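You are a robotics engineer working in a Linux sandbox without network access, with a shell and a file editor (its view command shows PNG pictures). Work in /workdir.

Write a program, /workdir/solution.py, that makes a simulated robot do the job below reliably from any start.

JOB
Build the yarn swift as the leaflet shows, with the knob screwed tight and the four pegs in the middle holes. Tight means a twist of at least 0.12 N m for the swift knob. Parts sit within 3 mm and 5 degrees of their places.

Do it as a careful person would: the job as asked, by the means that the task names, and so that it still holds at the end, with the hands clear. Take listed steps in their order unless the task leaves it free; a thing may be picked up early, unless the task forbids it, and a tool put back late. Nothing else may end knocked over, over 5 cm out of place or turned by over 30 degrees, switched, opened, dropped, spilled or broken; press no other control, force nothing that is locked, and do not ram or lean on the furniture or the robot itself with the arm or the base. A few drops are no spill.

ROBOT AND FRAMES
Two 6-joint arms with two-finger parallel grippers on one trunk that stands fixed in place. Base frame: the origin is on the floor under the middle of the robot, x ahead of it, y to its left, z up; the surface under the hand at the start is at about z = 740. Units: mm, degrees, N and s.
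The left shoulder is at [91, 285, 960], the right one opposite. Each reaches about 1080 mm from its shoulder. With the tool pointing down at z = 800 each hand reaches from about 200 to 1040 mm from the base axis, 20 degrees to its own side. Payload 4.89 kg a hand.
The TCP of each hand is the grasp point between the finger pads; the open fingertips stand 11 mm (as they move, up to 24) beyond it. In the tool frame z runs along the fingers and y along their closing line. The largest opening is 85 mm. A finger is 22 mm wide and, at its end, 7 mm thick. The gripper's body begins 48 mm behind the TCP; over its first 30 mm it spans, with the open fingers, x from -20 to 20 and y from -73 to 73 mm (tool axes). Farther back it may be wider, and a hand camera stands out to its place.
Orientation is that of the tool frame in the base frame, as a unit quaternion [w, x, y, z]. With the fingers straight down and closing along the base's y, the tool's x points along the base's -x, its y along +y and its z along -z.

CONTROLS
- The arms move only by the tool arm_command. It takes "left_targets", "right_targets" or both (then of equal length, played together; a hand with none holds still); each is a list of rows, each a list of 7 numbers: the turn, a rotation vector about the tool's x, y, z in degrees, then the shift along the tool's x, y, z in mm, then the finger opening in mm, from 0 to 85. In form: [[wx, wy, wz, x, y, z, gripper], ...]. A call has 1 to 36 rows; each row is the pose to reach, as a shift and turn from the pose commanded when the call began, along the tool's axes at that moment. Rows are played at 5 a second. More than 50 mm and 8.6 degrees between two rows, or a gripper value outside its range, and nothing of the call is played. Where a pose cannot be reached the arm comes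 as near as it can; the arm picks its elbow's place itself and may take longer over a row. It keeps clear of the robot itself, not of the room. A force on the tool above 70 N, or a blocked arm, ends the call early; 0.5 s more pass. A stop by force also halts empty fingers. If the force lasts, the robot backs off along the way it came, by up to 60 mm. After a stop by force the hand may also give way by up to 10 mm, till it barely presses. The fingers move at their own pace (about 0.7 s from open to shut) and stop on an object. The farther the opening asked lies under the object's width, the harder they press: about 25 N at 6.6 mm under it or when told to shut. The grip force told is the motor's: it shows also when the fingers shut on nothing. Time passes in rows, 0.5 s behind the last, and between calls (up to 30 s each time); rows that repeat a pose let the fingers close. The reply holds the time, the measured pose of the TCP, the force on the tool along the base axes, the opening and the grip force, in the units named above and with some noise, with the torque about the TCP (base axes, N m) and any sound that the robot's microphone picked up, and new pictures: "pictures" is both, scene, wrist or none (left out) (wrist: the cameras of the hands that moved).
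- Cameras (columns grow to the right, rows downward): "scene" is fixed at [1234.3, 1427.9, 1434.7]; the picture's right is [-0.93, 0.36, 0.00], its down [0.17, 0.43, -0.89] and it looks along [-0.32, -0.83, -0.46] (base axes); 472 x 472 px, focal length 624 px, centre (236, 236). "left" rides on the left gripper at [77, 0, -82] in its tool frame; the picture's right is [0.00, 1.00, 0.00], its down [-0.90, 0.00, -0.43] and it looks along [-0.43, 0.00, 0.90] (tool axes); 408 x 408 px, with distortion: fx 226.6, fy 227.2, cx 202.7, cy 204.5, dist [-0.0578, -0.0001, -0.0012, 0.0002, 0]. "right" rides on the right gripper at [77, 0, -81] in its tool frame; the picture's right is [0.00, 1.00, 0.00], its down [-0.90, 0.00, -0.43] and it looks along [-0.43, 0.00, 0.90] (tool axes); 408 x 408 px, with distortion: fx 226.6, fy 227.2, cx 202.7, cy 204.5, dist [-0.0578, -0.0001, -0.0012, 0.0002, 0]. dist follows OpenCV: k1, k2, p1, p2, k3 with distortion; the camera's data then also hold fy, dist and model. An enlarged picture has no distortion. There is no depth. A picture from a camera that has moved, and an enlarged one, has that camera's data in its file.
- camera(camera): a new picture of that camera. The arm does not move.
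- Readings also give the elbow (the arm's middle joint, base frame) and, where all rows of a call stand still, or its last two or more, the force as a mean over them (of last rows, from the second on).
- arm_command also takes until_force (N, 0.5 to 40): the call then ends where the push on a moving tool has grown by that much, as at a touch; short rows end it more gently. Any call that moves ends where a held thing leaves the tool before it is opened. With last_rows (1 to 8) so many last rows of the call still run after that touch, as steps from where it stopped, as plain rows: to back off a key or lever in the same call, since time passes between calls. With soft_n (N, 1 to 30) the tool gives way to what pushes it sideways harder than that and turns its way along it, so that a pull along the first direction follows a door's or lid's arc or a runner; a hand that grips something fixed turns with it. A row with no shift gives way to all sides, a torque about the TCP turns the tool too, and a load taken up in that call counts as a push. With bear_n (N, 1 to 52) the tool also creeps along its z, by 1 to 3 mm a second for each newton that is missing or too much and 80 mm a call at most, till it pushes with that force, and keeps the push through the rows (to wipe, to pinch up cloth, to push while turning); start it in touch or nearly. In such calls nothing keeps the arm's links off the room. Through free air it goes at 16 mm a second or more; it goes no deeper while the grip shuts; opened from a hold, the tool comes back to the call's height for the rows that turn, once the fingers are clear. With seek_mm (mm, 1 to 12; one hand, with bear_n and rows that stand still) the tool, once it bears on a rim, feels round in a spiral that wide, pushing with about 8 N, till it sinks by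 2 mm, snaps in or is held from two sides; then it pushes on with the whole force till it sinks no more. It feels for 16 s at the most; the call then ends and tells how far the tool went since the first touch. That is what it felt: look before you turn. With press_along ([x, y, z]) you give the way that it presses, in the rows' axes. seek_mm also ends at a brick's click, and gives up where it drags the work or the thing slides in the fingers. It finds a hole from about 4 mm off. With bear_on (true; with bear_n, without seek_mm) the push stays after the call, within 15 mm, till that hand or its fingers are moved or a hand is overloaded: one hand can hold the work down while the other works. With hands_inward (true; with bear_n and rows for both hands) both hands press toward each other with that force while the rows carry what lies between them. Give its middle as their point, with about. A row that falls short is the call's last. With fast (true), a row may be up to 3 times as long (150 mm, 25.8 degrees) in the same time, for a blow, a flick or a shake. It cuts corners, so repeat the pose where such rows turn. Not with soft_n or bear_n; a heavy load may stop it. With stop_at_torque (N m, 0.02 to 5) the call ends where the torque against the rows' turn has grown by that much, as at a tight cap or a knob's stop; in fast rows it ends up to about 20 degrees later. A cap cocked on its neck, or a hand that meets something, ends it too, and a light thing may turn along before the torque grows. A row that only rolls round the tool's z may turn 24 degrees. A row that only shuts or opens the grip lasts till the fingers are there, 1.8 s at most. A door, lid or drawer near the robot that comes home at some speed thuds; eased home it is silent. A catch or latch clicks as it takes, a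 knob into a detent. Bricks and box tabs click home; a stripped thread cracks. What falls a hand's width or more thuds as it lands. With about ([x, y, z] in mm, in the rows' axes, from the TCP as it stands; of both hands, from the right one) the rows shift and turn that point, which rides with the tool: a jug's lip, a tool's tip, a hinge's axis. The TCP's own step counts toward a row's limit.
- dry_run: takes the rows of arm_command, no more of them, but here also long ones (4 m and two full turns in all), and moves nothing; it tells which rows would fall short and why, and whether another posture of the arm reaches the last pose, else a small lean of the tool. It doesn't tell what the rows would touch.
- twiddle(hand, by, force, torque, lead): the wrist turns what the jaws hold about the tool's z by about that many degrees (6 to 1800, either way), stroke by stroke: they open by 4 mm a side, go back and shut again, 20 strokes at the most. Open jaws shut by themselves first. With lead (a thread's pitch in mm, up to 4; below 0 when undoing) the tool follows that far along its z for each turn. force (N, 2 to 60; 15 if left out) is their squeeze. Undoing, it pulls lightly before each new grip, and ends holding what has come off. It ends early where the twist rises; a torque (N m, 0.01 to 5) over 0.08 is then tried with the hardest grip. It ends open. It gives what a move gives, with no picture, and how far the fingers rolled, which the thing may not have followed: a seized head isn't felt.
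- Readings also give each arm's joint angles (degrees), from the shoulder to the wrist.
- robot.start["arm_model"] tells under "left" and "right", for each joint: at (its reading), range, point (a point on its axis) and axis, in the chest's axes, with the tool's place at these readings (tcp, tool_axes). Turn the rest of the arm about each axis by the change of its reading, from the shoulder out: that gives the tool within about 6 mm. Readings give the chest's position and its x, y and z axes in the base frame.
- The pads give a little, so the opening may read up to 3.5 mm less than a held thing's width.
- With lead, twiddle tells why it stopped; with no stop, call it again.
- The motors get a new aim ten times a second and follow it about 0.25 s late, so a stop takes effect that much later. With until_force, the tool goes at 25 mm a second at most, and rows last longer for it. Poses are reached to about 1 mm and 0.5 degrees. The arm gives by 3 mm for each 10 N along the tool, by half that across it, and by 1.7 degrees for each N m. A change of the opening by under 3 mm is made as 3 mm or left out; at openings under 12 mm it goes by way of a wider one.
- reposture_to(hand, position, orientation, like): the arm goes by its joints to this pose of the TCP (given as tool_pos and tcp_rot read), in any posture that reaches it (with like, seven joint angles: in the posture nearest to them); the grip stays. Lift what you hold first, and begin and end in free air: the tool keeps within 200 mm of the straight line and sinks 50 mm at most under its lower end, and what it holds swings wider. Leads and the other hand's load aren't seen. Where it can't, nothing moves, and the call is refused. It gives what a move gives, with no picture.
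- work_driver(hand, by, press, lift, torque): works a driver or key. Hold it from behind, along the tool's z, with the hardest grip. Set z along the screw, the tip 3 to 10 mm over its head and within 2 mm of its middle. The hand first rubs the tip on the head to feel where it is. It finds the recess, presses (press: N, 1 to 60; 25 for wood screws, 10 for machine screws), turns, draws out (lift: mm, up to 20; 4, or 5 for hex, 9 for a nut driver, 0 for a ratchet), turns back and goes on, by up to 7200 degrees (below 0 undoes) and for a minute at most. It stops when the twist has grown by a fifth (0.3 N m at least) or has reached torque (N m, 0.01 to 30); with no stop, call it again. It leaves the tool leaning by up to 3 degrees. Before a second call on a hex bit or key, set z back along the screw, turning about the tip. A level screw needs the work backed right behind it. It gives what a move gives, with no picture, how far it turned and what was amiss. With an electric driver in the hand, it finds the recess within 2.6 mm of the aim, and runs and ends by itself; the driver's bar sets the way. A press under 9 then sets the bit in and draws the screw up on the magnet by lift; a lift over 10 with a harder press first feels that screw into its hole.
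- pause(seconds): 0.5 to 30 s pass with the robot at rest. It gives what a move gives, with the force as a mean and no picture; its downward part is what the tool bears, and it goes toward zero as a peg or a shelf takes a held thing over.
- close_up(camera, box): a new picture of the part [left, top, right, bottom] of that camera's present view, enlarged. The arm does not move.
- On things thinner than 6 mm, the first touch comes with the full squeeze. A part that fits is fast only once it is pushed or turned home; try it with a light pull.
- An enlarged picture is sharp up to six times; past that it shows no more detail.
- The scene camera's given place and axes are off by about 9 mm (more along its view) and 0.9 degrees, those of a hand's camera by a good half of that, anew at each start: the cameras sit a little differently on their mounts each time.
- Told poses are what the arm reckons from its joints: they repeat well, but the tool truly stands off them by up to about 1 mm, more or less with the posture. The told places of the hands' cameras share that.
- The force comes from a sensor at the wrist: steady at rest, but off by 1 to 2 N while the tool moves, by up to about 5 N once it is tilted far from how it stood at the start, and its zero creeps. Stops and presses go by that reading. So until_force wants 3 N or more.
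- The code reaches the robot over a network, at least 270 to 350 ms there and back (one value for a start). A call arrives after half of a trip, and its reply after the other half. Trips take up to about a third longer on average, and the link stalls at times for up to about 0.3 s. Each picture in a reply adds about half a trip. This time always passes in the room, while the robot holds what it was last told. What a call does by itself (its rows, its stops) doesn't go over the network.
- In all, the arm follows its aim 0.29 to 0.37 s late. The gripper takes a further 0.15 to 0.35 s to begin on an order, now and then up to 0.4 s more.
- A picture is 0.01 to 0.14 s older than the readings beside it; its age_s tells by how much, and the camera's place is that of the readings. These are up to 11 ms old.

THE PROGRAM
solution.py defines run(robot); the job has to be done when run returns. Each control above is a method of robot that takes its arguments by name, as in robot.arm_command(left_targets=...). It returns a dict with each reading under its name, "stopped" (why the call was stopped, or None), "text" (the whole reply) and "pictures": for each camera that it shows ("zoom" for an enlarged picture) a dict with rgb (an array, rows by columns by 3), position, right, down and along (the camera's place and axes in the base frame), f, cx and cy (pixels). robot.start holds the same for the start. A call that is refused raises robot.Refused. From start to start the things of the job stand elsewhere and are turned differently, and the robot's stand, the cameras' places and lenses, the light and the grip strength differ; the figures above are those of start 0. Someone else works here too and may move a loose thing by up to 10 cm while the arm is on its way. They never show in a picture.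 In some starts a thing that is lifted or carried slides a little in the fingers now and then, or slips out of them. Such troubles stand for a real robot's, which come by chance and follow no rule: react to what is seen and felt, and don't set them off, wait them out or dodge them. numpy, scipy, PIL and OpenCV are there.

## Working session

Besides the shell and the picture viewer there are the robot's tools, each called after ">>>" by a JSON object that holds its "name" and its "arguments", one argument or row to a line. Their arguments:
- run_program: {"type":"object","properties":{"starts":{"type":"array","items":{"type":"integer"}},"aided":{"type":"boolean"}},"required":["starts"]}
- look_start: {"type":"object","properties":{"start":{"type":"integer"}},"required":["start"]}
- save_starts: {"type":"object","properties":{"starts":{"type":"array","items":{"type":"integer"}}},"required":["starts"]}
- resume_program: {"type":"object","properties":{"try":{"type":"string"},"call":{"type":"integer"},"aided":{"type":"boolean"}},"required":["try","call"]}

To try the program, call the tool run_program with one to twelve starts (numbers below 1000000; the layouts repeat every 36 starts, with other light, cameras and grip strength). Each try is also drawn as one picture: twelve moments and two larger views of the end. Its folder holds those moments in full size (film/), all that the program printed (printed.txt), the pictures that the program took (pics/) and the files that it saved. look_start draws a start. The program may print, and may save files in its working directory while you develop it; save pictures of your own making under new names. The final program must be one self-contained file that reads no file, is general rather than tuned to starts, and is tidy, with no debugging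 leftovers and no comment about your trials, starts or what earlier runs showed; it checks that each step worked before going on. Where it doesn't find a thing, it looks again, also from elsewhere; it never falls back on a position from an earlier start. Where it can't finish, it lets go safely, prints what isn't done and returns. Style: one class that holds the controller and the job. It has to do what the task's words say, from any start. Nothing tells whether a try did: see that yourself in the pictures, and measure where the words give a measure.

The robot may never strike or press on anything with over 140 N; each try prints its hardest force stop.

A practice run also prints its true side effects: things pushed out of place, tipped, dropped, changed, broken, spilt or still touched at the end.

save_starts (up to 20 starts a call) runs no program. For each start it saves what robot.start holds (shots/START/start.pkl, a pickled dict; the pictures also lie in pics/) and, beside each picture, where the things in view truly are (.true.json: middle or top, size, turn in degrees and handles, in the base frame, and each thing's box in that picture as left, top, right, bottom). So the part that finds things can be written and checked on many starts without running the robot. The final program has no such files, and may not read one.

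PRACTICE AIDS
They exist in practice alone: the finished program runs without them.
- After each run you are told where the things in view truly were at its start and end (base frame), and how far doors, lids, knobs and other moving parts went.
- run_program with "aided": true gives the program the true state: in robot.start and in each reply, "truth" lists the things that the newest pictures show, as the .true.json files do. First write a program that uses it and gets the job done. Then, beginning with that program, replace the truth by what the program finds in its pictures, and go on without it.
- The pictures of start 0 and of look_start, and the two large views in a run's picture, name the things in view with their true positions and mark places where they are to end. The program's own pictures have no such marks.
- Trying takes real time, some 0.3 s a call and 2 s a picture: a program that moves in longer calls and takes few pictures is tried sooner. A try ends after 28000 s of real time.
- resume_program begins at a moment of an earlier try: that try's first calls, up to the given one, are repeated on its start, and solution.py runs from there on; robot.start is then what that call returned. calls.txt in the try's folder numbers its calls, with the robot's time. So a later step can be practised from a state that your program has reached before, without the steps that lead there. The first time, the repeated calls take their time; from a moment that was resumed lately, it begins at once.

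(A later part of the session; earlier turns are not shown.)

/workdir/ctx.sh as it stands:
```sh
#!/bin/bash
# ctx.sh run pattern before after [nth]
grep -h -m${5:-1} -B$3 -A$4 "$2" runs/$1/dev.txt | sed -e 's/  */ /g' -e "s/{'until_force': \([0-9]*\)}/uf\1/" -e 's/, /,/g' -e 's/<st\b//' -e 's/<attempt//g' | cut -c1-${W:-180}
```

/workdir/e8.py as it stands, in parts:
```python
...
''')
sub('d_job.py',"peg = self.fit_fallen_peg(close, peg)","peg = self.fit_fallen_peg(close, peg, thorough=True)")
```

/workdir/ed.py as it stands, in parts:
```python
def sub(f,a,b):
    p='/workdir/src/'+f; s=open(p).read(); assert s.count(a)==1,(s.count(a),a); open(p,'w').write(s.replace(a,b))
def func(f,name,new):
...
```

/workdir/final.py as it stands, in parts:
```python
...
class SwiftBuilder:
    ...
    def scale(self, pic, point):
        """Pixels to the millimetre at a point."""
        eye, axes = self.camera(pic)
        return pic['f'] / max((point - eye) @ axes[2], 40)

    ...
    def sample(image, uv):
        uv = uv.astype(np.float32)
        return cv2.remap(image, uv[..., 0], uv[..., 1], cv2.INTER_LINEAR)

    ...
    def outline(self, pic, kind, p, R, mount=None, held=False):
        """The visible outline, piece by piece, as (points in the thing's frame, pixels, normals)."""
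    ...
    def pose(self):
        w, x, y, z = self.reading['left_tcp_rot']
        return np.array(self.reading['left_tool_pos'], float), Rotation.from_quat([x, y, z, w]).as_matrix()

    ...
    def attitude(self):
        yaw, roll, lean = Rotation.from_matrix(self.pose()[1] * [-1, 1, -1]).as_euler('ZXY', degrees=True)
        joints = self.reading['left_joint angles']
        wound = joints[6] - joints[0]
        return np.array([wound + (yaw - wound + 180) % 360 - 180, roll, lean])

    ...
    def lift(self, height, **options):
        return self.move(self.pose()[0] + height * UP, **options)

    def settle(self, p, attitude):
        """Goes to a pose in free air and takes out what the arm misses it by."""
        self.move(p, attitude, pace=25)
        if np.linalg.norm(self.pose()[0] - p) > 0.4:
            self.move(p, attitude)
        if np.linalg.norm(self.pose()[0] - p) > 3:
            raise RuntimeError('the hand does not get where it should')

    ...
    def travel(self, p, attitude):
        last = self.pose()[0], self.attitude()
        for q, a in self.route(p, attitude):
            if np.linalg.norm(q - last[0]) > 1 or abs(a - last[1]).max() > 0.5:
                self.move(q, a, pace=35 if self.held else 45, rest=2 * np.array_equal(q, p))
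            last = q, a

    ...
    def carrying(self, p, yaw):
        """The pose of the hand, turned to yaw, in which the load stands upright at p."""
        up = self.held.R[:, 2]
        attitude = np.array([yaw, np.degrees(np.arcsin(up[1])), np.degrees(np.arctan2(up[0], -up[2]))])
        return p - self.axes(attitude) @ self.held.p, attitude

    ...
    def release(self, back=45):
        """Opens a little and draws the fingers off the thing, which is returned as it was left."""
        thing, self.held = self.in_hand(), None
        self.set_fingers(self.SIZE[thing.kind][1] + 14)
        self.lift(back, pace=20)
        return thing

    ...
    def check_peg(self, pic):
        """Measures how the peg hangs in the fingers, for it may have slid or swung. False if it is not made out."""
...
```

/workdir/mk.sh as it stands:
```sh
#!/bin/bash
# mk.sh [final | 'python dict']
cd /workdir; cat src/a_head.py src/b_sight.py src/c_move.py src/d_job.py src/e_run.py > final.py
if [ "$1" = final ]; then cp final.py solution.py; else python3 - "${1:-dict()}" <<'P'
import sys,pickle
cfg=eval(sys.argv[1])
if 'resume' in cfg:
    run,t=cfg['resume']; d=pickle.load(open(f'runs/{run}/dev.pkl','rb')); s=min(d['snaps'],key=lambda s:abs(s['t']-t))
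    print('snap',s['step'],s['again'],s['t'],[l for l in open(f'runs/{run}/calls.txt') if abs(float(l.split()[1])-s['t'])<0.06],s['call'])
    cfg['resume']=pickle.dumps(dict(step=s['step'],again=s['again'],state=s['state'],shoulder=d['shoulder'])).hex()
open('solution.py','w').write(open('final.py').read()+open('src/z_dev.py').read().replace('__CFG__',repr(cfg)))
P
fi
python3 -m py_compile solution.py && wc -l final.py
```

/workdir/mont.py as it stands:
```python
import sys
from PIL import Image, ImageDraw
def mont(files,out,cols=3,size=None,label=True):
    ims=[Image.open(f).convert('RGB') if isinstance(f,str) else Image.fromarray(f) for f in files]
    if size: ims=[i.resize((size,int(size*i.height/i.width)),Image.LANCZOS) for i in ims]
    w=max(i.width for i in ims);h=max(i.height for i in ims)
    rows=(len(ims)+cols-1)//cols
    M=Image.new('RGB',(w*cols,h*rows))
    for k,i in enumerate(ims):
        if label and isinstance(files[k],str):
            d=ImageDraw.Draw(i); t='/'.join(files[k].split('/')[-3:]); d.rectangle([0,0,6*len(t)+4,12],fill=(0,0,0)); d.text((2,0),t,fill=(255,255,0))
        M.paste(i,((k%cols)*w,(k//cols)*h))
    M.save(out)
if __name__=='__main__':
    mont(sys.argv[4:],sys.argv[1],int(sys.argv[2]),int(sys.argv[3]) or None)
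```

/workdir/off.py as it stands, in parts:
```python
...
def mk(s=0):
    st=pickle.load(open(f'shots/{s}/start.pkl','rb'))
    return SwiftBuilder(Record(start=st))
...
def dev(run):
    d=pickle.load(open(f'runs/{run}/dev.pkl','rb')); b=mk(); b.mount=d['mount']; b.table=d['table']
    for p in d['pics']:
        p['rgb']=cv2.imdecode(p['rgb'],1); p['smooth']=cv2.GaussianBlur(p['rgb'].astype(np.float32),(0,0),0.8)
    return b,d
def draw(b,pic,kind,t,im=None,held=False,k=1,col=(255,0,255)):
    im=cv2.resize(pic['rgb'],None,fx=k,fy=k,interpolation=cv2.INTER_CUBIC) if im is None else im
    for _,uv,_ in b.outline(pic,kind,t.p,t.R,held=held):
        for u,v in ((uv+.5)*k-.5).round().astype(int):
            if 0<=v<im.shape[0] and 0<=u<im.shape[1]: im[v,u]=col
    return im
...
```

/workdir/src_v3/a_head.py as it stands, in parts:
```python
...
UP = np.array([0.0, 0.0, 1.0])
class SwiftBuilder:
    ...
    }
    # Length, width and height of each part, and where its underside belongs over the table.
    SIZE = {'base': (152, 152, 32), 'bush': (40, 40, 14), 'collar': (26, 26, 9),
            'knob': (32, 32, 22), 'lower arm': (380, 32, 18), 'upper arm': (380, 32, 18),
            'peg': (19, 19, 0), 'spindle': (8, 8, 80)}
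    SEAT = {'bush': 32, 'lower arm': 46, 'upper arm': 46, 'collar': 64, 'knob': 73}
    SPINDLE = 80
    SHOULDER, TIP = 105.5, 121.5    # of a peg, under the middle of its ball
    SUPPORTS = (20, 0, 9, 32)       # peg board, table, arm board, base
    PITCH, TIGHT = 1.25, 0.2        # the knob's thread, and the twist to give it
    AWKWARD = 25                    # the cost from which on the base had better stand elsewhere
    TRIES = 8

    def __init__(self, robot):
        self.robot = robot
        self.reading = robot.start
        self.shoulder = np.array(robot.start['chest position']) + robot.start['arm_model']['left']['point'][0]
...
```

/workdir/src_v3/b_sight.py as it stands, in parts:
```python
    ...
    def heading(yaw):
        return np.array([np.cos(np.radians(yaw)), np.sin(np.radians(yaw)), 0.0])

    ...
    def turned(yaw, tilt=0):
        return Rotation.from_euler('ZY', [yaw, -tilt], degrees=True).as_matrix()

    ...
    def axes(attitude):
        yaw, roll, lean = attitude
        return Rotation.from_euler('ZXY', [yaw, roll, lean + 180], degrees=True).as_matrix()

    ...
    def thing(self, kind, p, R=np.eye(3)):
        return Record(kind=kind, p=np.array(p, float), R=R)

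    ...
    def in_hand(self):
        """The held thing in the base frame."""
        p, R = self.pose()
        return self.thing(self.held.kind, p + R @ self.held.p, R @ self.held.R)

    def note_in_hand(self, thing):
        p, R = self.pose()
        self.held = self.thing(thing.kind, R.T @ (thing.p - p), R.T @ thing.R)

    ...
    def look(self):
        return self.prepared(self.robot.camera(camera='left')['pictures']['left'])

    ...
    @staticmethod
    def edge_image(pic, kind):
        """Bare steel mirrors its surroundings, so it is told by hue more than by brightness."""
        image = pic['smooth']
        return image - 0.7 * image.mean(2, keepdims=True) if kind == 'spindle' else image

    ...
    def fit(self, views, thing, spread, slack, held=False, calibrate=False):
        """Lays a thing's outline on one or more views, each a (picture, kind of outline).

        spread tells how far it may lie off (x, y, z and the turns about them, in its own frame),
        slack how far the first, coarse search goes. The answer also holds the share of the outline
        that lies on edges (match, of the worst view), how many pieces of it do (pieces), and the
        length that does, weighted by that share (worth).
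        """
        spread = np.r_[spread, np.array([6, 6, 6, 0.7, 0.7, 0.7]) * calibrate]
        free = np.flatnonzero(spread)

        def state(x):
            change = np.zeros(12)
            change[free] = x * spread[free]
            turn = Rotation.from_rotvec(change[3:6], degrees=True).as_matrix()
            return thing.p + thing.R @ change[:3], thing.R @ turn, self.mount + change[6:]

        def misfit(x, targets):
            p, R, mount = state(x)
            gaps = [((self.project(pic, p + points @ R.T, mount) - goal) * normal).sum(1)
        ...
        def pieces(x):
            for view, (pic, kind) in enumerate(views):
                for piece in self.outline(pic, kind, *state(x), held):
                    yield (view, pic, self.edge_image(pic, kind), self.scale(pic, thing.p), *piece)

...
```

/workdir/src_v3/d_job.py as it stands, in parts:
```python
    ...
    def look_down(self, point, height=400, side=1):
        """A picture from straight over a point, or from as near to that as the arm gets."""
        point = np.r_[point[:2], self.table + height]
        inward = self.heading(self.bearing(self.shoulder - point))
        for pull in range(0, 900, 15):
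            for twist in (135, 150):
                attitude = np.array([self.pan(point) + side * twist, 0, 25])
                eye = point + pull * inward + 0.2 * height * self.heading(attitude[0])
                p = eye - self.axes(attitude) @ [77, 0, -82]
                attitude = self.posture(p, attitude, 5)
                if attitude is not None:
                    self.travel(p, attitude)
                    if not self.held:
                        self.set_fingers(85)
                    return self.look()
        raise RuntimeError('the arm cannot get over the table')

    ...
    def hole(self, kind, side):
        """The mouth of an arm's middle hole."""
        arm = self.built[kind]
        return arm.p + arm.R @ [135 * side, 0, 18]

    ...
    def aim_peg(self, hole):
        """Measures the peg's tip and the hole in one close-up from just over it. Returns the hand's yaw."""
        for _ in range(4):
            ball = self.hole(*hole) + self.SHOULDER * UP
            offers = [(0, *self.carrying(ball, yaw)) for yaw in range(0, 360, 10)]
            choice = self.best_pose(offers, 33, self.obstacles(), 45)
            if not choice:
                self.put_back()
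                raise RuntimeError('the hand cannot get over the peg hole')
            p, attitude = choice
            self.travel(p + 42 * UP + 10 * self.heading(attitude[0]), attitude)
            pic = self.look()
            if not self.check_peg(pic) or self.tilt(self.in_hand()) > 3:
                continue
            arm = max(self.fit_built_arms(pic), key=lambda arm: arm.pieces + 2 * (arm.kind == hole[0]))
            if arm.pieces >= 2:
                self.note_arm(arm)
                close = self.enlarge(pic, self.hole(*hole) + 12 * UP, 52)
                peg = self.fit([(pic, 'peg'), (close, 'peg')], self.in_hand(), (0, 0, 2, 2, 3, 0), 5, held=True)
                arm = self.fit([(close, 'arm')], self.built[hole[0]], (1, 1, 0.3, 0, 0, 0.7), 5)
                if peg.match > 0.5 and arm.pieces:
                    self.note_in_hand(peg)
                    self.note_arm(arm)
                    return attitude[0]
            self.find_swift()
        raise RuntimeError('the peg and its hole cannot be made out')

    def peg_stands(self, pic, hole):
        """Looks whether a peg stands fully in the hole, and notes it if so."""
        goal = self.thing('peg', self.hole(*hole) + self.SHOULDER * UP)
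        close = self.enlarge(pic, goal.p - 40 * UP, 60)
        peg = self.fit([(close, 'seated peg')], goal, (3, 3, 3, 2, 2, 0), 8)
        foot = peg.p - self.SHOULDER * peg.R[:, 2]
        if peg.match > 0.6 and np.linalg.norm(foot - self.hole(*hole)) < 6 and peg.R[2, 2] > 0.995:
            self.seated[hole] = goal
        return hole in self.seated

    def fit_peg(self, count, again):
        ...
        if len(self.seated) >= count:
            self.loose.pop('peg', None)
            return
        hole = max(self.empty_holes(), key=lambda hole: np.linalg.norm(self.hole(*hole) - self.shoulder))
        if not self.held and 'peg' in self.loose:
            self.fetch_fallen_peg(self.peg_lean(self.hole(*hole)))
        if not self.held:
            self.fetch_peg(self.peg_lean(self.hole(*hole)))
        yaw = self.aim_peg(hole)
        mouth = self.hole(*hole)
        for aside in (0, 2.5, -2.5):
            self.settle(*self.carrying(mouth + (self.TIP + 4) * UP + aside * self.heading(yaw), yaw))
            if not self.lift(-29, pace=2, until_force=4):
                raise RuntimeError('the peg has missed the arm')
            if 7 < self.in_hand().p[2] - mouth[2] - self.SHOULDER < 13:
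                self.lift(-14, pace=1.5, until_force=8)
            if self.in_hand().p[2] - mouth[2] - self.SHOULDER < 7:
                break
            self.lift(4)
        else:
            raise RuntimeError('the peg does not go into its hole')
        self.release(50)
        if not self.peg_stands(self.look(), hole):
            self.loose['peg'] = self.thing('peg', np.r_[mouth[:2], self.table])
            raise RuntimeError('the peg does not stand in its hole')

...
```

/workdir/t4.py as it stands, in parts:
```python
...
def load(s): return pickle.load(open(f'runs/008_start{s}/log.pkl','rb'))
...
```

View /workdir/tmp/a.png

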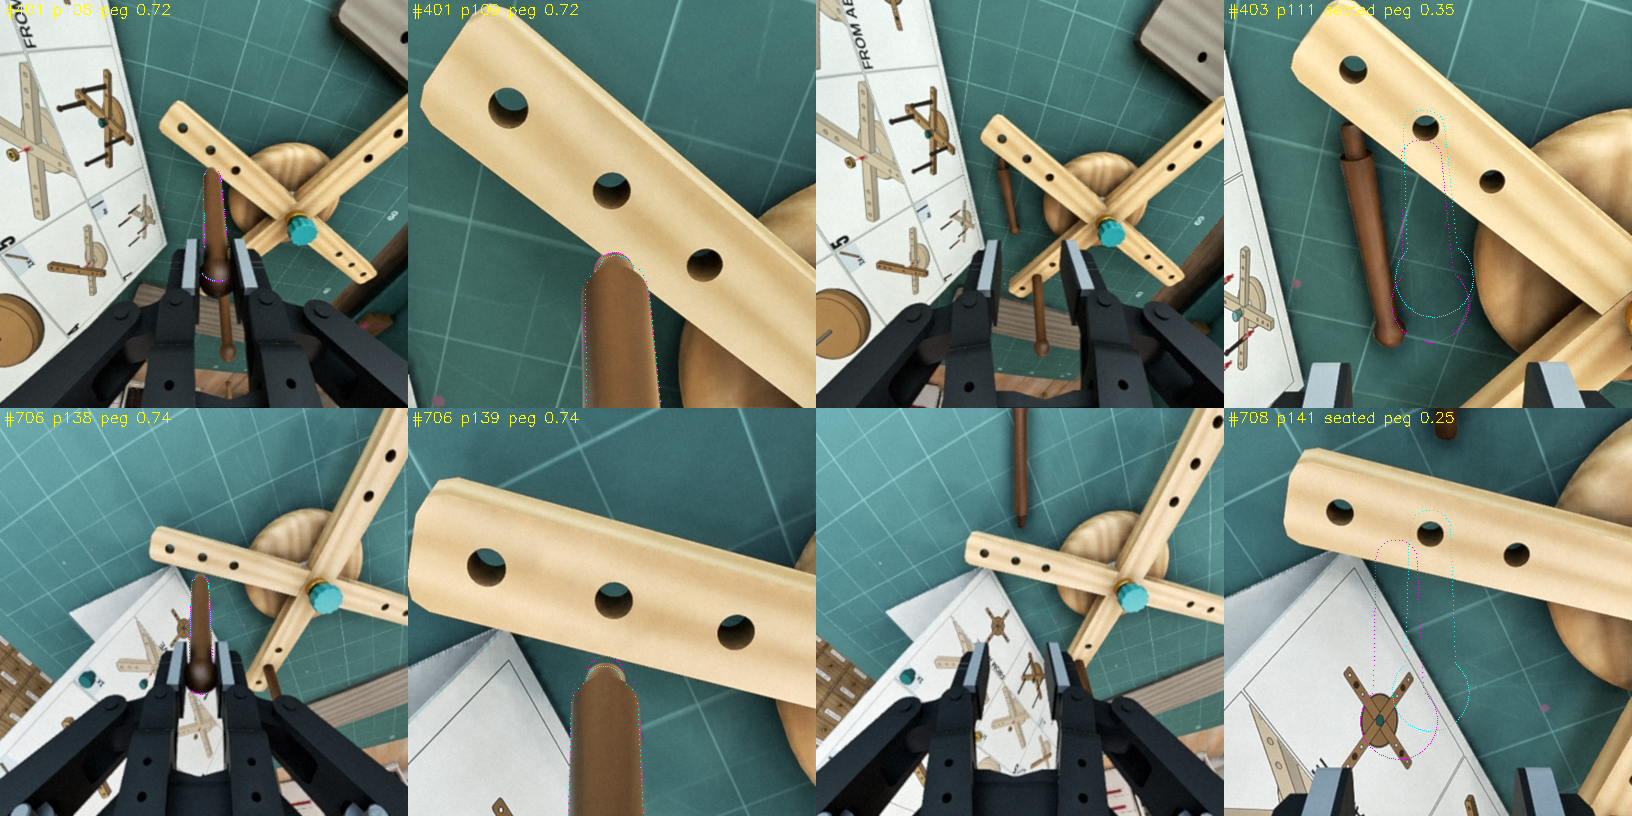

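```bash
cd /workdir && ls runs | awk -F_ '{print $1}' | uniq | tr '\n' ' '; cat > t28.py <<'E'
import re,glob,numpy as np
rows=[]
for f in sorted(glob.glob('runs/0[2-4]*/dev.txt')):
    L=open(f).read().split('\n'); cur=None
    for l in L:
        l=re.sub(' +',' ',l).replace('[ ','[')
        if 'check_peg' in l and ' cmd ' not in l and 'fit#' not in l:
            m=re.search(r'check_peg (\d+) (\w+) (\d+) m([\d.]+) \[(.*?)\] \[(.*?)\]',l)
            if m: cur=dict(run=f.split('/')[1],pic=int(m[1]),n=int(m[3]),m=float(m[4]),d=np.array(m[5].split(),float),r=np.array(m[6].split(),float),touch=[],fault=False)
        elif cur is None: continue
        elif 'FAULT' in l: cur=None
        elif 'fit#' in l and 'aim_peg' in l and "'peg'" in l:
            m=re.search(r' m([\d.]+) n\d+ \[(.*?)\] d \[(.*?)\] \[(.*?)\]',l); cur['m2']=float(m[1]); cur['r2']=np.array(m[4].split(),float)
        elif 'fit#' in l and 'aim_peg' in l:
            m=re.search(r' m([\d.]+) n\d+ \[(.*?)\]',l); cur['z']=float(m[2].split()[2])
        elif 'cmd fit_peg' in l and 'until_force' in l and 'load' in l and 'z' in cur:
            cur['touch'].append(round(float(re.search(r'load \[(.*?)\]',l)[1].split()[2])-cur['z']-18-105.5,1))
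        elif 'peg_stands' in l and cur['touch']:
            cur['ok']=float(re.search(r' m([\d.]+)',l)[1]); rows.append(cur); cur=None
        elif '!!!!!' in l and cur['touch']: cur['ok']=-1; cur['err']=l[-40:]; rows.append(cur); cur=None
print(len(rows))
good=[r for r in rows if r['ok']>0.6 and len(r['touch'])==1]
print('good',len(good),np.percentile([r['touch'][0] for r in good],[0,2,10,50,90,98,100]))
for r in rows:
    if r['ok']<0.6 or len(r['touch'])>1 or abs(r['d'][2])>2.5 or abs(r['r2'][1])>1 or abs(r['touch'][0]+2)>2.5:
        print(r['run'],r['pic'],'n',r['n'],r['m'],'dz',r['d'][2],r['r'][:2],'m2',r['m2'],r['r2'][:2],r['touch'],r['ok'],r.get('err',''))
E
python3 t28.py
```

```text
002 003 004 005 006 007 008 009 010 011 012 013 014 015 016 017 018 019 020 021 022 023 024 025 026 027 028 029 030 031 032 033 034 035 036 037 038 039 040 80
good 74 [-6.    -5.862 -5.3   -4.7   -4.13  -2.768 -1.8  ]
026_start10 76 n 1 0.84 dz -1.2 [ 0.2 -0.4] m2 0.81 [ 0.2 -0.3] [-5.6] 0.99 
026_start10 83 n 1 0.94 dz -0.6 [0.1 1.1] m2 0.9 [-0.  -1.6] [-5.4] 1.0 
026_start10 90 n 1 0.94 dz -0.9 [0.5 1.2] m2 0.91 [ 0.1 -1.7] [-5.2] 1.0 
026_start10 97 n 1 0.94 dz -0.7 [-0.1  1.2] m2 0.65 [ 0.5 -2.5] [10.2, 10.4, -4.8] 0.96 
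026_start12 84 n 1 0.85 dz -0.6 [-0.6  0.1] m2 0.86 [-0.  -0.6] [-5.0] 0.95 
026_start12 91 n 1 0.91 dz -0.3 [-0.7  0.4] m2 0.9 [ 0.  -0.7] [10.7, 10.4, 10.8] -1 ror('the peg does not go into its hole')
026_start12 94 n 1 0.91 dz 0.6 [0.  0.5] m2 0.93 [ 0. -1.] [-4.7] 1.0 
026_start12 101 n 1 0.93 dz 0.2 [-0.4  0.6] m2 0.93 [ 0.1 -1.1] [-4.1] 0.99 
026_start13 78 n 1 0.93 dz -0.4 [-0.4  0.6] m2 0.6 [ 0.4 -1.2] [-4.4] 0.99 
026_start13 85 n 1 0.86 dz -0.9 [-0.2  0. ] m2 0.84 [ 0.1 -0.6] [-4.8] 0.92 
026_start16 73 n 1 0.93 dz -0.4 [-0.5  0. ] m2 0.89 [-0.  -0.6] [-4.9] 1.0 
026_start16 80 n 1 0.9 dz 0.1 [2.4 0.4] m2 0.89 [ 0.  -0.5] [-4.9] 0.99 
026_start16 87 n 1 0.83 dz -0.3 [-0.8  0.4] m2 0.73 [ 0.3 -0.9] [-4.7] 0.98 
026_start18 64 n 1 0.86 dz -0.3 [-0.3  0.4] m2 0.87 [-0. -1.] [-4.7] 1.0 
026_start18 71 n 1 0.97 dz -0.4 [0.1 0.3] m2 0.95 [-0.  -0.8] [-4.8] 0.99 
026_start18 79 n 1 0.93 dz -0.3 [ 0.4 -0.4] m2 0.76 [ -0.4 -10.1] [-5.4] 0.98 
026_start18 86 n 1 0.95 dz -0.3 [-0.1  0.6] m2 0.97 [ 0.2 -0.9] [-4.6] 0.99 
026_start19 137 n 1 0.9 dz 0.7 [-0.4 -0.3] m2 0.86 [-0.  -0.1] [-4.6] 0.97 
026_start19 144 n 1 0.88 dz -0.7 [0.1 0. ] m2 0.92 [ 0.1 -0.5] [-5.3] 0.97 
026_start19 198 n 1 0.92 dz -0.2 [-0.8 -0.6] m2 0.92 [-0.   0.4] [-5.7] 0.97 
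034_start44 146 n 1 0.93 dz -0.0 [0.8 0.6] m2 0.88 [-0.  -0.8] [-4.6] 0.97 
034_start44 153 n 1 0.99 dz -0.6 [0.6 0.2] m2 0.99 [ 0.1 -0.6] [-4.6] 1.0 
034_start45 146 n 26 0.82 dz -1.0 [0.2 1. ] m2 0.85 [-0.1 -1.5] [-5.3] 0.97 
034_start45 153 n 1 0.91 dz -0.6 [-0.2  0.6] m2 0.89 [ 0.1 -0.9] [-5.0] 0.97 
034_start46 128 n 1 0.95 dz -0.3 [-0.8  0.1] m2 0.74 [ 0.4 -0.5] [-5.0] 0.96 
034_start46 155 n 1 0.95 dz -0.5 [-0.7  1. ] m2 0.96 [ 0.  -1.3] [-5.1] 1.0 
034_start46 162 n 1 0.96 dz -0.6 [-0.7  0.5] m2 0.58 [ 0.5 -1.3] [-5.1] 0.94 
034_start47 110 n 1 0.87 dz 1.3 [-0.1 -0.4] m2 0.92 [ 0.2 -0.7] [-5.1] 0.92 
034_start47 117 n 1 0.9 dz -0.3 [-0.1  0.6] m2 0.88 [ 0.4 -1.1] [-4.7] 0.98 
034_start47 124 n 1 0.81 dz -0.2 [0.2 0.3] m2 0.86 [ 0.1 -0.7] [-4.6] 0.96 
035_start45 19 n 1 0.88 dz -0.3 [-1.1 -0.8] m2 0.9 [ 0.1 -0.5] [-6.0] 0.93 
036_start42 148 n 1 0.91 dz -0.3 [0.1 0.3] m2 0.91 [-0.1 -0.6] [-4.9] 0.95 
036_start42 172 n 1 0.84 dz -0.8 [-1.1 -0.4] m2 0.86 [-0.1 -0.3] [-4.6] 0.94 
036_start48 164 n 72 0.89 dz -1.1 [-0.4  0.7] m2 0.55 [-0.6 -1.5] [-5.2] 0.94 
036_start48 179 n 1 0.97 dz -0.5 [0.1 1.8] m2 0.96 [-0.2 -2.2] [-4.7] 0.99 
036_start49 138 n 1 0.9 dz -0.4 [-0.7  0.4] m2 0.82 [ 0.3 -0.6] [-5.1] 0.9 
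036_start49 145 n 26 0.82 dz -0.6 [-0.5  1.2] m2 0.66 [ 0.6 -1.5] [-4.8] 0.95 
036_start49 152 n 1 0.9 dz -0.3 [-0.1  1.6] m2 0.94 [ 0.3 -1.9] [-4.5] 0.97 
036_start50 105 n 41 0.83 dz -6.9 [0.5 1.5] m2 0.53 [-0.  -0.9] [-5.5] 0.29 
036_start50 123 n 1 0.94 dz 0.7 [ 1.8 -0.9] m2 0.93 [-0.  -0.3] [-4.9] 0.98 
036_start51 73 n 1 0.93 dz -0.5 [-0.2 -0.6] m2 0.85 [ 0.2 -0.1] [-5.1] 0.96 
036_start51 80 n 1 0.99 dz -0.4 [ 0.1 -0.2] m2 0.97 [ 0.1 -0.4] [-4.8] 0.97 
036_start51 87 n 1 0.8 dz -0.5 [0.4 0.4] m2 0.71 [ 0.3 -0.6] [-4.7] 0.99 
036_start52 95 n 1 0.85 dz -0.2 [-1.   0.5] m2 0.55 [ 0.6 -0.9] [-4.7] 0.98 
036_start52 102 n 1 0.81 dz -0.3 [-0.5  0.7] m2 0.86 [ 0.2 -1. ] [-4.9] 0.98 
038_start49 66 n 1 0.87 dz -0.1 [-0.6  0.4] m2 0.8 [ 0.3 -0.7] [-4.8] 0.95 
039_start49 31 n 1 0.91 dz -1.4 [-0.1  0.1] m2 0.92 [-0.  -0.2] [-5.0] 0.89 
040_start53 80 n 41 0.9 dz -2.9 [ 1.3 -0.4] m2 0.92 [-0.   0.8] [-7.3] -1 ntimeError('the peg has missed the arm')
040_start53 82 n 1 0.86 dz 0.6 [ 0.1 -0.3] m2 0.87 [-0.   0.5] [-6.0] 0.87 
040_start53 89 n 1 0.93 dz -0.1 [-0.  -0.5] m2 0.68 [0.5 0.1] [-4.7] 0.95 
040_start53 96 n 1 0.82 dz -0.9 [0.1 0.2] m2 0.64 [ 0.4 -0.7] [-4.9] 0.98 
040_start72 147 n 26 0.8 dz -0.6 [-0.5  0.4] m2 0.78 [ 0.1 -0.6] [-5.3] 0.98 
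040_start72 165 n 26 0.99 dz -0.3 [2.8 0.4] m2 0.9 [ 0.3 -0.8] [-5.0] 0.98 
040_start73 98 n 1 0.85 dz -0.9 [-0.2  0.2] m2 0.89 [-0.1 -0.4] [-5.4] 0.93 
040_start74 113 n 1 0.92 dz -0.5 [-0.6  0.5] m2 0.92 [ 0. -1.] [-5.0] 0.96 
040_start74 120 n 1 0.88 dz -0.4 [0.3 0.4] m2 0.84 [ 0.2 -0.7] [-4.6] 0.99 
040_start74 128 n 1 0.94 dz -0.4 [0.  0.1] m2 0.93 [ 0.1 -1.6] [-5.1] 0.98 
040_start75 108 n 41 0.85 dz -8.8 [-0.5  2.3] m2 0.72 [ 0.2 -0.5] [2.7] 0.35 
040_start76 138 n 1 0.85 dz -0.8 [ 0.8 -0.2] m2 0.74 [-0.1 -1.3] [10.6, 5.8] 0.25 
```

```bash
cd /workdir && export OMP_NUM_THREADS=1 OPENBLAS_NUM_THREADS=1 && cat > t29.py <<'E'
from off import *
ims=[]
for run,pid in (('040_start75',108),('040_start53',80),('036_start50',105),('036_start48',164),('026_start18',79),('040_start72',147)):
    b,d=dev(run); pic=d['pics'][pid]
    fs=[f for f in d['fits'] if f['views'][0][0]==pid and f['views'][0][1]=='peg']
    f=fs[0]; b.mount=f['mount']
    im=draw(b,pic,'peg',f['res'],held=True,k=3,col=(0,255,255))
    im=draw(b,pic,'peg',fs[-1]['res'],im,held=True,k=3)
    print(run,round(f['match'],2))
    ims.append(im[450:1000,500:770])
cv2.imwrite('tmp/a.png',np.hstack(ims)[...,::-1])
E
python3 t29.py
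```

```text
040_start75 0.76
040_start53 0.72
036_start50 0.71
036_start48 0.78
026_start18 0.93
040_start72 0.71
```

View /workdir/tmp/a.png

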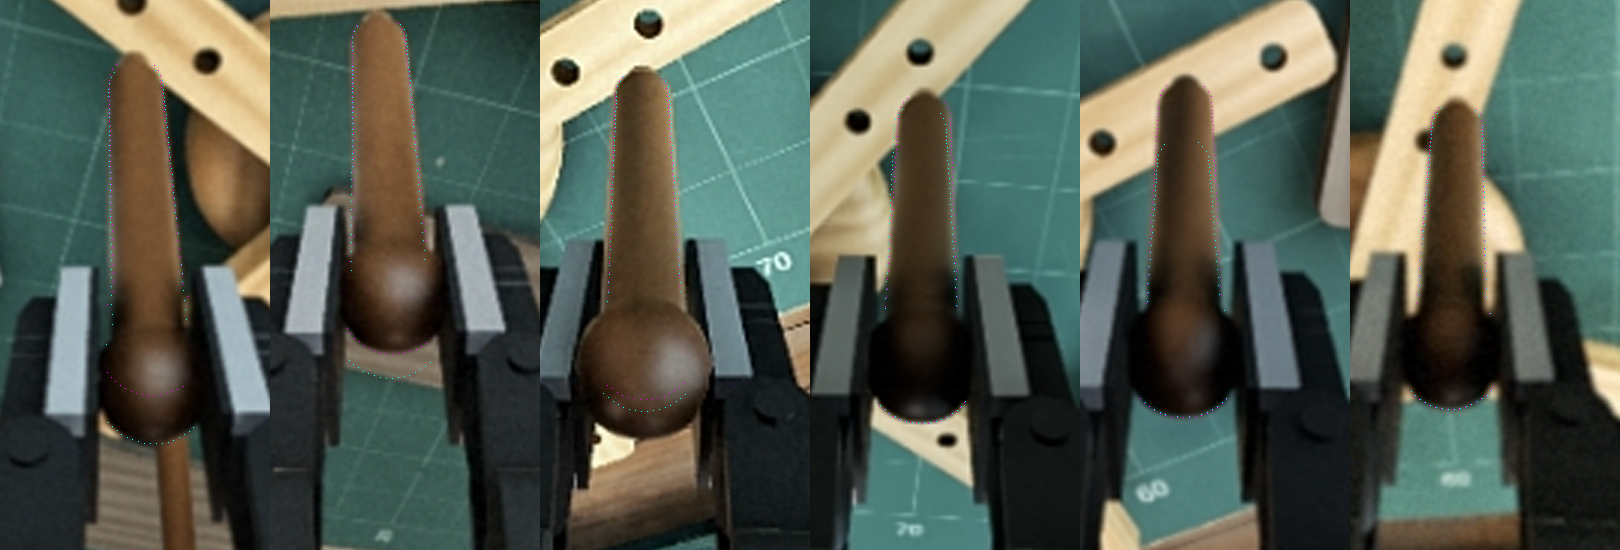

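```bash
cd /workdir && cat ed.py && export OMP_NUM_THREADS=1 OPENBLAS_NUM_THREADS=1 && cat > t30.py <<'E'
from off import *
b,d=dev('040_start76'); f=d['fits'][706]
for pid in (138,139):
    pic=d['pics'][pid]
    (pts,uv,n),=b.outline(pic,'peg',f['res'].p,f['res'].R,held=True)
    for k in (-4,-2,2,4): print(pid,k,np.median(b.sample(pic['smooth'],(uv+k*n)[None])[0],0), b.scale(pic,f['res'].p))
E
python3 t30.py
```

```text
def sub(f,a,b):
    p='/workdir/src/'+f; s=open(p).read(); assert s.count(a)==1,(s.count(a),a); open(p,'w').write(s.replace(a,b))
def func(f,name,new):
    import re
    p='/workdir/src/'+f; s=open(p).read()
    m=re.search(r'(    @staticmethod\n)?    def '+name+r'\(.*?(?=\n\n    (?:def |@|# ---)|\n*\Z)',s,re.S); assert m,name
    new=new.strip('\n')
    if new: s=s[:m.start()]+new+s[m.end():]
    else: s=s[:m.start()]+s[m.end():].lstrip('\n')
    open(p,'w').write(s)
138 -4 [100.1825    73.39997   47.696968] 1.8995577690696364
138 -2 [98.2775   82.32234  59.854836] 1.8995577690696364
138 2 [133.43173  127.078156 121.53826 ] 1.8995577690696364
138 4 [ 84.57349 114.35527 113.34207] 1.8995577690696364
139 -4 [93.61789 88.28321 74.50256] 7.341035908507739
139 -2 [95.36013 95.56137 82.1792 ] 7.341035908507739
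139 2 [ 71.17125  104.536194 101.98729 ] 7.341035908507739
139 4 [ 65.3125  107.77733 107.82024] 7.341035908507739
```

```bash
cd /workdir && export OMP_NUM_THREADS=1 OPENBLAS_NUM_THREADS=1 && python3 - <<'E'
from ed import *
func('b_sight.py','edge_image','''
    @staticmethod
    def edge_image(pic, kind, held):
        """Bare steel is told by hue more than by brightness; behind a held peg all that is not brown is blanked."""
        image = pic['smooth']
        if kind == 'spindle':
            return image - 0.7 * image.mean(2, keepdims=True)
        if kind == 'peg' and held:
            r, g = image[..., :1], image[..., 1:2]
            brown = ((r - g + 20) / 24).clip(0, 1) * ((175 - g) / 60).clip(0, 1)
            return brown * image + (1 - brown) * np.float32([60, 140, 140])
        return image
''')
sub('b_sight.py',"self.edge_image(pic, kind), self.scale","images[view], self.scale")
sub('b_sight.py',"""        free = np.flatnonzero(spread)
""","""        free = np.flatnonzero(spread)
        images = [self.edge_image(pic, kind, held) for pic, kind in views]
""")
E
./mk.sh; cat > t31.py <<'E'
from off import *
import glob,os,copy
if not os.path.exists('tmp/pegcases.pkl'):
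    cases=[]
    for f in sorted(glob.glob('runs/0[2-4]*/dev.pkl')):
        run=f.split('/')[1]
        if run<'026': continue
        d=pickle.load(open(f,'rb'))
        for ft in d['fits']:
            if ft['who']=='aim_peg' and ft['views'][0][1]=='peg':
                ps=[d['pics'][i] for i,_ in ft['views']]
                cases.append((run,ft['views'][0][0],ps,ft))
    pickle.dump(cases,open('tmp/pegcases.pkl','wb'))
cases=pickle.load(open('tmp/pegcases.pkl','rb')); b=mk()
from scipy.spatial.transform import Rotation as Ro
out=[];ms=[]
for run,pid,ps,ft in cases:
    for p in ps:
        p['rgb']=cv2.imdecode(p['rgb'],1); p['smooth']=cv2.GaussianBlur(p['rgb'].astype(np.float32),(0,0),0.8)
    b.mount=ft['mount']; pose=ps[0]['pose']; b.pose=lambda:pose
    b.note_in_hand(ps[0]['load']); ok=b.check_peg(ps[0]); ps[1]['load']=b.in_hand()
    r=b.fit([(ps[0],'peg'),(ps[1],'peg')],b.in_hand(),(0,0,2,2,3,0),5,held=True)
    tip=lambda t:t.p-121.5*t.R[:,2]
    dd=pose[1].T@(tip(r)-tip(ft['res'])); out.append(dd); ms.append((r.match,ft['match']))
    if not ok or abs(dd).max()>1.2 or r.match<0.7: print(run,pid,ok,'m %.2f old %.2f'%(r.match,ft['match']),dd.round(1),'slide',(pose[1].T@(r.p-ps[0]['load'].p)).round(1))
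print(len(out),np.median(out,0),np.percentile(ms,[2,10,50],axis=0))
E
time python3 t31.py
```

```text
1877 final.py
026_start10 97 True m 0.91 old 0.65 [-1.4 -0.2  0.1] slide [-0.2  0.2  0.8]
026_start19 198 True m 0.92 old 0.92 [-0.2 -0.1  1.3] slide [1.5 0.1 2.2]
034_start45 139 True m 0.67 old 0.79 [-2.7  0.   1. ] slide [-0.4  0.8  2.8]
034_start45 146 True m 0.80 old 0.85 [-0.6 -0.3  1.6] slide [-0.9  1.1  2.6]
034_start46 128 True m 0.60 old 0.74 [-0.7 -0.1  1. ] slide [-0.2  0.3  1.1]
034_start46 148 True m 0.84 old 0.87 [-1.2 -0.   1.3] slide [-0.2  0.2  3. ]
034_start46 155 True m 0.87 old 0.96 [-1.9 -0.1  0.3] slide [-0.3  0.1  0.8]
034_start46 162 True m 0.69 old 0.58 [-20.4  -1.4  -0.7] slide [-0.6  0.2  1.3]
034_start47 117 True m 0.55 old 0.88 [-0.5 -0.2  0.6] slide [-0.4  0.1  0.8]
035_start45 19 True m 0.68 old 0.90 [-1.5 -0.2  1.2] slide [-0.4  0.6  1.3]
036_start49 138 True m 0.59 old 0.82 [-0.1 -0.1  0.3] slide [ 0.1 -0.1  0.7]
036_start50 105 True m 0.75 old 0.53 [ 2.9  0.2 -9.2] slide [ 0.9  0.1 -6.6]
038_start49 66 True m 0.59 old 0.80 [-0.2 -0.1  0.3] slide [ 0.1 -0.   0.4]
040_start53 80 True m 0.74 old 0.92 [ 1.4  0.2 -5.4] slide [ 0.   0.7 -2.3]
040_start72 140 True m 0.65 old 0.76 [ 0. -0.  0.] slide [0.  0.6 0.2]
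040_start72 147 True m 0.70 old 0.78 [-5.5 -0.   0.7] slide [-0.5 -0.5  1.3]
040_start72 154 True m 0.68 old 0.87 [-0.1  0.1  0.2] slide [-0.3  0.   0.2]
040_start75 108 True m 0.91 old 0.72 [ 2.7 -0.5 -9.5] slide [-0.2 -0.1 -0.5]
040_start76 138 True m 0.92 old 0.74 [-1.7  0.1  0.7] slide [0.  0.  1.2]
86 [-0.09008313 -0.03817608  0.16767093] [[0.59284158 0.55267762]
 [0.69360341 0.68526249]
 [0.88073691 0.87957385]]
real	0m55.216s
user	0m52.761s
sys	0m1.894s
```

```bash
cd /workdir && export OMP_NUM_THREADS=1 OPENBLAS_NUM_THREADS=1 && cat > t32.py <<'E'
from off import *
cases=pickle.load(open('tmp/pegcases.pkl','rb')); b=mk(); ims=[];ims2=[]
want=[('034_start46',162),('040_start72',147),('034_start45',139),('034_start47',117),('036_start50',105)]
for run,pid,ps,ft in cases:
    if (run,pid) not in want: continue
    for p in ps:
        p['rgb']=cv2.imdecode(p['rgb'],1); p['smooth']=cv2.GaussianBlur(p['rgb'].astype(np.float32),(0,0),0.8)
    b.mount=ft['mount']; pose=ps[0]['pose']; b.pose=lambda:pose
    b.note_in_hand(ps[0]['load']); ok=b.check_peg(ps[0]); ps[1]['load']=b.in_hand()
    r=b.fit([(ps[0],'peg'),(ps[1],'peg')],b.in_hand(),(0,0,2,2,3,0),5,held=True)
    im=draw(b,ps[1],'peg',ft['res'],held=True,col=(0,255,255)); ims.append(draw(b,ps[1],'peg',r,im,held=True)[130:,60:350])
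    ims2.append(b.edge_image(ps[1],'peg',True).astype(np.uint8)[130:,60:350])
cv2.imwrite('tmp/a.png',np.vstack([np.hstack(ims),np.hstack(ims2)])[...,::-1])
E
python3 t32.py; W=160 ./ctx.sh 036_start50 'check_peg 105' 8 14 | cut -c1-150
```

```text
 718.3 cmd travel<fetch_peg<fit_peg [594.0,96.6,915.8] [110. 0. -0.] g 38.4 F [-0.5,1.2,0.6] 
 718.3 fit#338 fetch_peg [(104,'seated peg')] m0.78 n1 [586.8 108.7 865.9] d [-6.8 11.9 0.4] [-3.4 -0.8 0. ]
 721.2 cmd settle<take<take [587.1,108.6,916.0] [110. 0. -0.] g 38.4 F [-0.1,1.3,0.3] 
 724.7 cmd take<take<fetch_peg [586.5,108.7,871.9] [110. 0. 0.] g 38.4 F [-0.4,0.3,1.1] uf5 
 727.0 cmd set_fingers<take<take [586.5,108.7,871.8] [110. 0. 0.] g 18.0 F [-0.2,0.4,0.9] 
 730.1 cmd fetch_peg<fit_peg<build [586.3,108.6,896.2] [110. -0. -0.] g 18.0 F [0.2,0.4,-0.2] uf10 load [586.4 108.5 890.3] 
 731.3 cmd travel<aim_peg<fit_peg [586.2,108.8,926.0] [110. 0. 0.] g 18.0 F [0.2,0.5,0.6] load [586.2 108.7 920.1] 
 734.0 cmd travel<aim_peg<fit_peg [736.7,185.4,957.5] [110. -0. -3.] g 18.0 F [0.1,0.7,0.3] load [736.7 185.6 951.6] 
 734.0 check_peg 105 True 41 m0.83 [ 0. 0. -6.9] [0.5 1.5 0. ]
 734.0 fit#380 fit_built_arms [(105,'arm')] m0.71 n1 [826.6 285.4 785.7] d [ 1.4 -4.5 0.1] [ 0. 0. -3.3]
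 734.0 fit#381 fit_built_arms [(105,'arm')] m0.81 n4 [824. 281.5 784.1] d [ 0.2 -1. -1.4] [ 0. 0. -0.2]
 734.0 fit#382 aim_peg [(105,'peg'),(106,'peg')] m0.53 n1 [736.7 185.5 949.1] d [-0. -0. 4.4] [-0. -0.9 -0. ]
 734.0 fit#383 aim_peg [(106,'arm')] m1.00 n3 [824.1 281.4 785.3] d [ 0.1 0.2 -0.3] [0. 0. 0.1]
 738.5 cmd settle<fit_peg<build [738.9,177.0,937.3] [110. 0. -3.] g 18.0 F [-0.5,1.0,0.6] load [738.8 177. 928.9] 
 742.9 cmd fit_peg<build<run [738.7,177.0,911.7] [110. 0. -3.] g 18.0 F [0.4,0.8,2.4] uf4 TOUCH load [738.6 177. 903.3] 
 745.0 cmd set_fingers<release<fit_peg [738.7,177.1,910.5] [110. 0. -3.] g 33.6 F [0.3,1.0,0.6] 
 747.2 cmd release<fit_peg<build [738.9,177.1,960.6] [110. 0. -3.] g 33.6 F [0.2,0.6,0.5] 
 747.2 fit#384 peg_stands [(108,'seated peg')] m0.29 n0 [739.5 169.6 906.1] d [ 0.8 -7.3 -3. ] [-1.8 0.4 0. ]
 747.2 !!!!! RuntimeError('the peg does not stand in its hole')
 751.3 cmd travel<look_down<overviews [745.8,360.6,1012.7] [135. 0. 25.] g 33.6 F [-0.9,2.0,0.7] 
 753.5 cmd set_fingers<look_down<overviews [745.7,360.5,1012.7] [135. 0. 25.] g 85.2 F [-0.6,1.8,0.4] 
 756.0 cmd travel<look_down<overviews [746.4,360.1,1012.6] [135. -0. 25.] g 85.2 F [-0.6,1.4,0.1] 
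 756.0 fit#387 peg_stands [(111,'seated peg')] m0.44 n0 [717.2 376.2 904.9] d [-3.2 9.4 -4.1] [ 2.1 -0.5 0. ]
```

View /workdir/tmp/a.png

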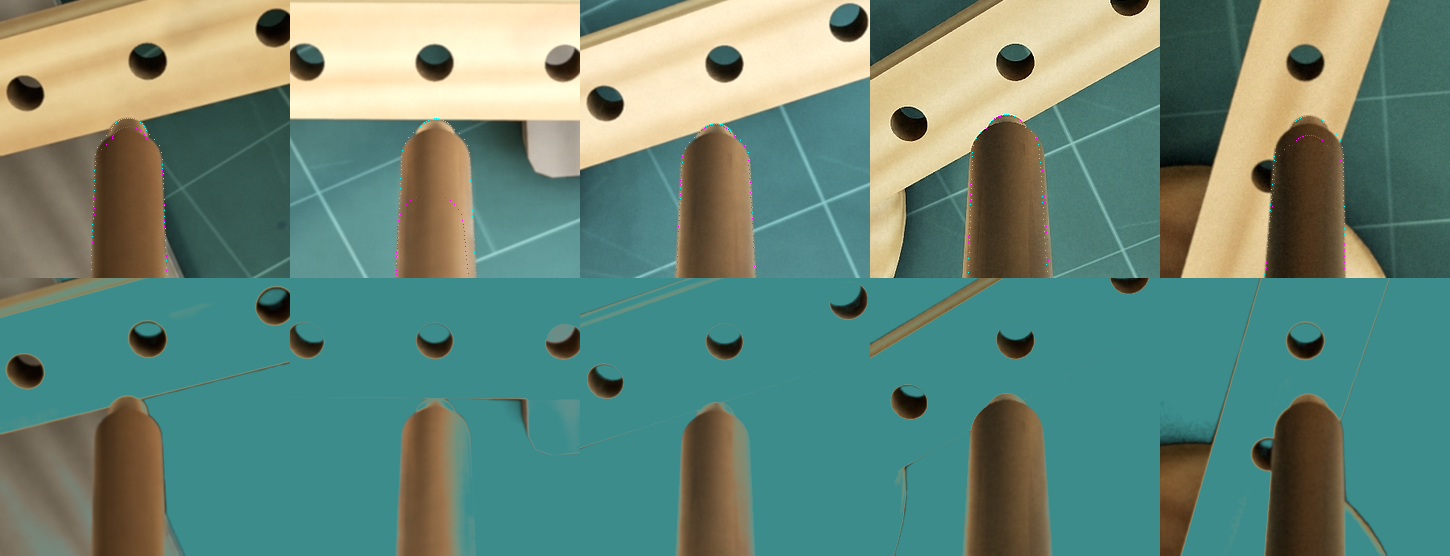

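```bash
cd /workdir && cp src_v3/b_sight.py src/b_sight.py && python3 - <<'E'
from ed import *
sub('d_job.py',"self.travel(p + 42 * UP + 10 * self.heading(attitude[0]), attitude)","self.travel(p + 42 * UP + 4 * self.heading(attitude[0]), attitude)")
sub('d_job.py',"""        yaw = self.aim_peg(hole)
        mouth = self.hole(*hole)
        for aside in (0, 2.5, -2.5):
            self.settle(*self.carrying(mouth + (self.TIP + 4) * UP + aside * self.heading(yaw), yaw))
            if not self.lift(-29, pace=2, until_force=4):
                raise RuntimeError('the peg has missed the arm')
            if 7 < self.in_hand().p[2] - mouth[2] - self.SHOULDER < 13:
                self.lift(-14, pace=1.5, until_force=8)
            if self.in_hand().p[2] - mouth[2] - self.SHOULDER < 7:
                break
            self.lift(4)
        else:
            raise RuntimeError('the peg does not go into its hole')
        self.release(50)
        if not self.peg_stands(self.look(), hole):
            self.loose['peg'] = self.thing('peg', np.r_[mouth[:2], self.table])
""","""        self.insert_peg(hole, self.aim_peg(hole))
        self.release(50)
        if not self.peg_stands(self.look(), hole):
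            self.loose['peg'] = self.thing('peg', np.r_[self.hole(*hole)[:2], self.table])
""")
sub('d_job.py',"""    def peg_stands(self, pic, hole):""","""    def lower_peg(self, point, yaw):
        \"\"\"Lowers the peg's tip at a point of the arm's top till it touches. Returns how far it has gone in.\"\"\"
        over = point + (self.TIP + 9) * UP
        if self.in_hand().p[2] < over[2]:
            self.lift(over[2] - self.in_hand().p[2], pace=4)
        self.settle(*self.carrying(over, yaw))
        if not self.lift(-44, pace=2, until_force=4):
            raise RuntimeError('the peg has missed the arm')
        return point[2] + self.TIP - self.in_hand().p[2] - self.YIELD

    def insert_peg(self, hole, yaw):
        \"\"\"Puts the peg's tip into the hole. In doubt, the arm's top beside it tells how far down the tip is.\"\"\"
        mouth, depth = self.hole(*hole), self.TIP - self.SHOULDER
        sight = self.held.p - self.TIP * self.held.R[:, 2] - self.EYE
        if abs(self.lower_peg(mouth, yaw) - depth) < 3.5:
            return
        short = self.lower_peg(mouth - 16 * hole[1] * self.built[hole[0]].R[:, 0], yaw)
        self.held.p += short * sight / (sight @ self.held.R[:, 2])
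        for ahead, aside in ((0, 0), (3, 0), (-3, 0), (0, 3), (0, -3), (6, 0), (-6, 0)):
            if abs(self.lower_peg(mouth + self.turned(yaw) @ [ahead, aside, 0], yaw) - depth) < 5:
                return
        raise RuntimeError('the peg does not go into its hole')

    def peg_stands(self, pic, hole):""")
sub('d_job.py',"self.axes(attitude) @ [77, 0, -82]","self.axes(attitude) @ self.EYE")
sub('a_head.py',"""    SUPPORTS =""","""    YIELD = 5                       # how far the hand runs on, and the swift gives, till a peg's touch is felt
    EYE = (77, 0, -82)              # the camera's place in the tool frame
    SUPPORTS =""")
E
grep -n "held.p +=" -B3 src/d_job.py
```

```text
918-        if abs(self.lower_peg(mouth, yaw) - depth) < 3.5:
919-            return
920-        short = self.lower_peg(mouth - 16 * hole[1] * self.built[hole[0]].R[:, 0], yaw)
921:        self.held.p += short * sight / (sight @ self.held.R[:, 2])
```

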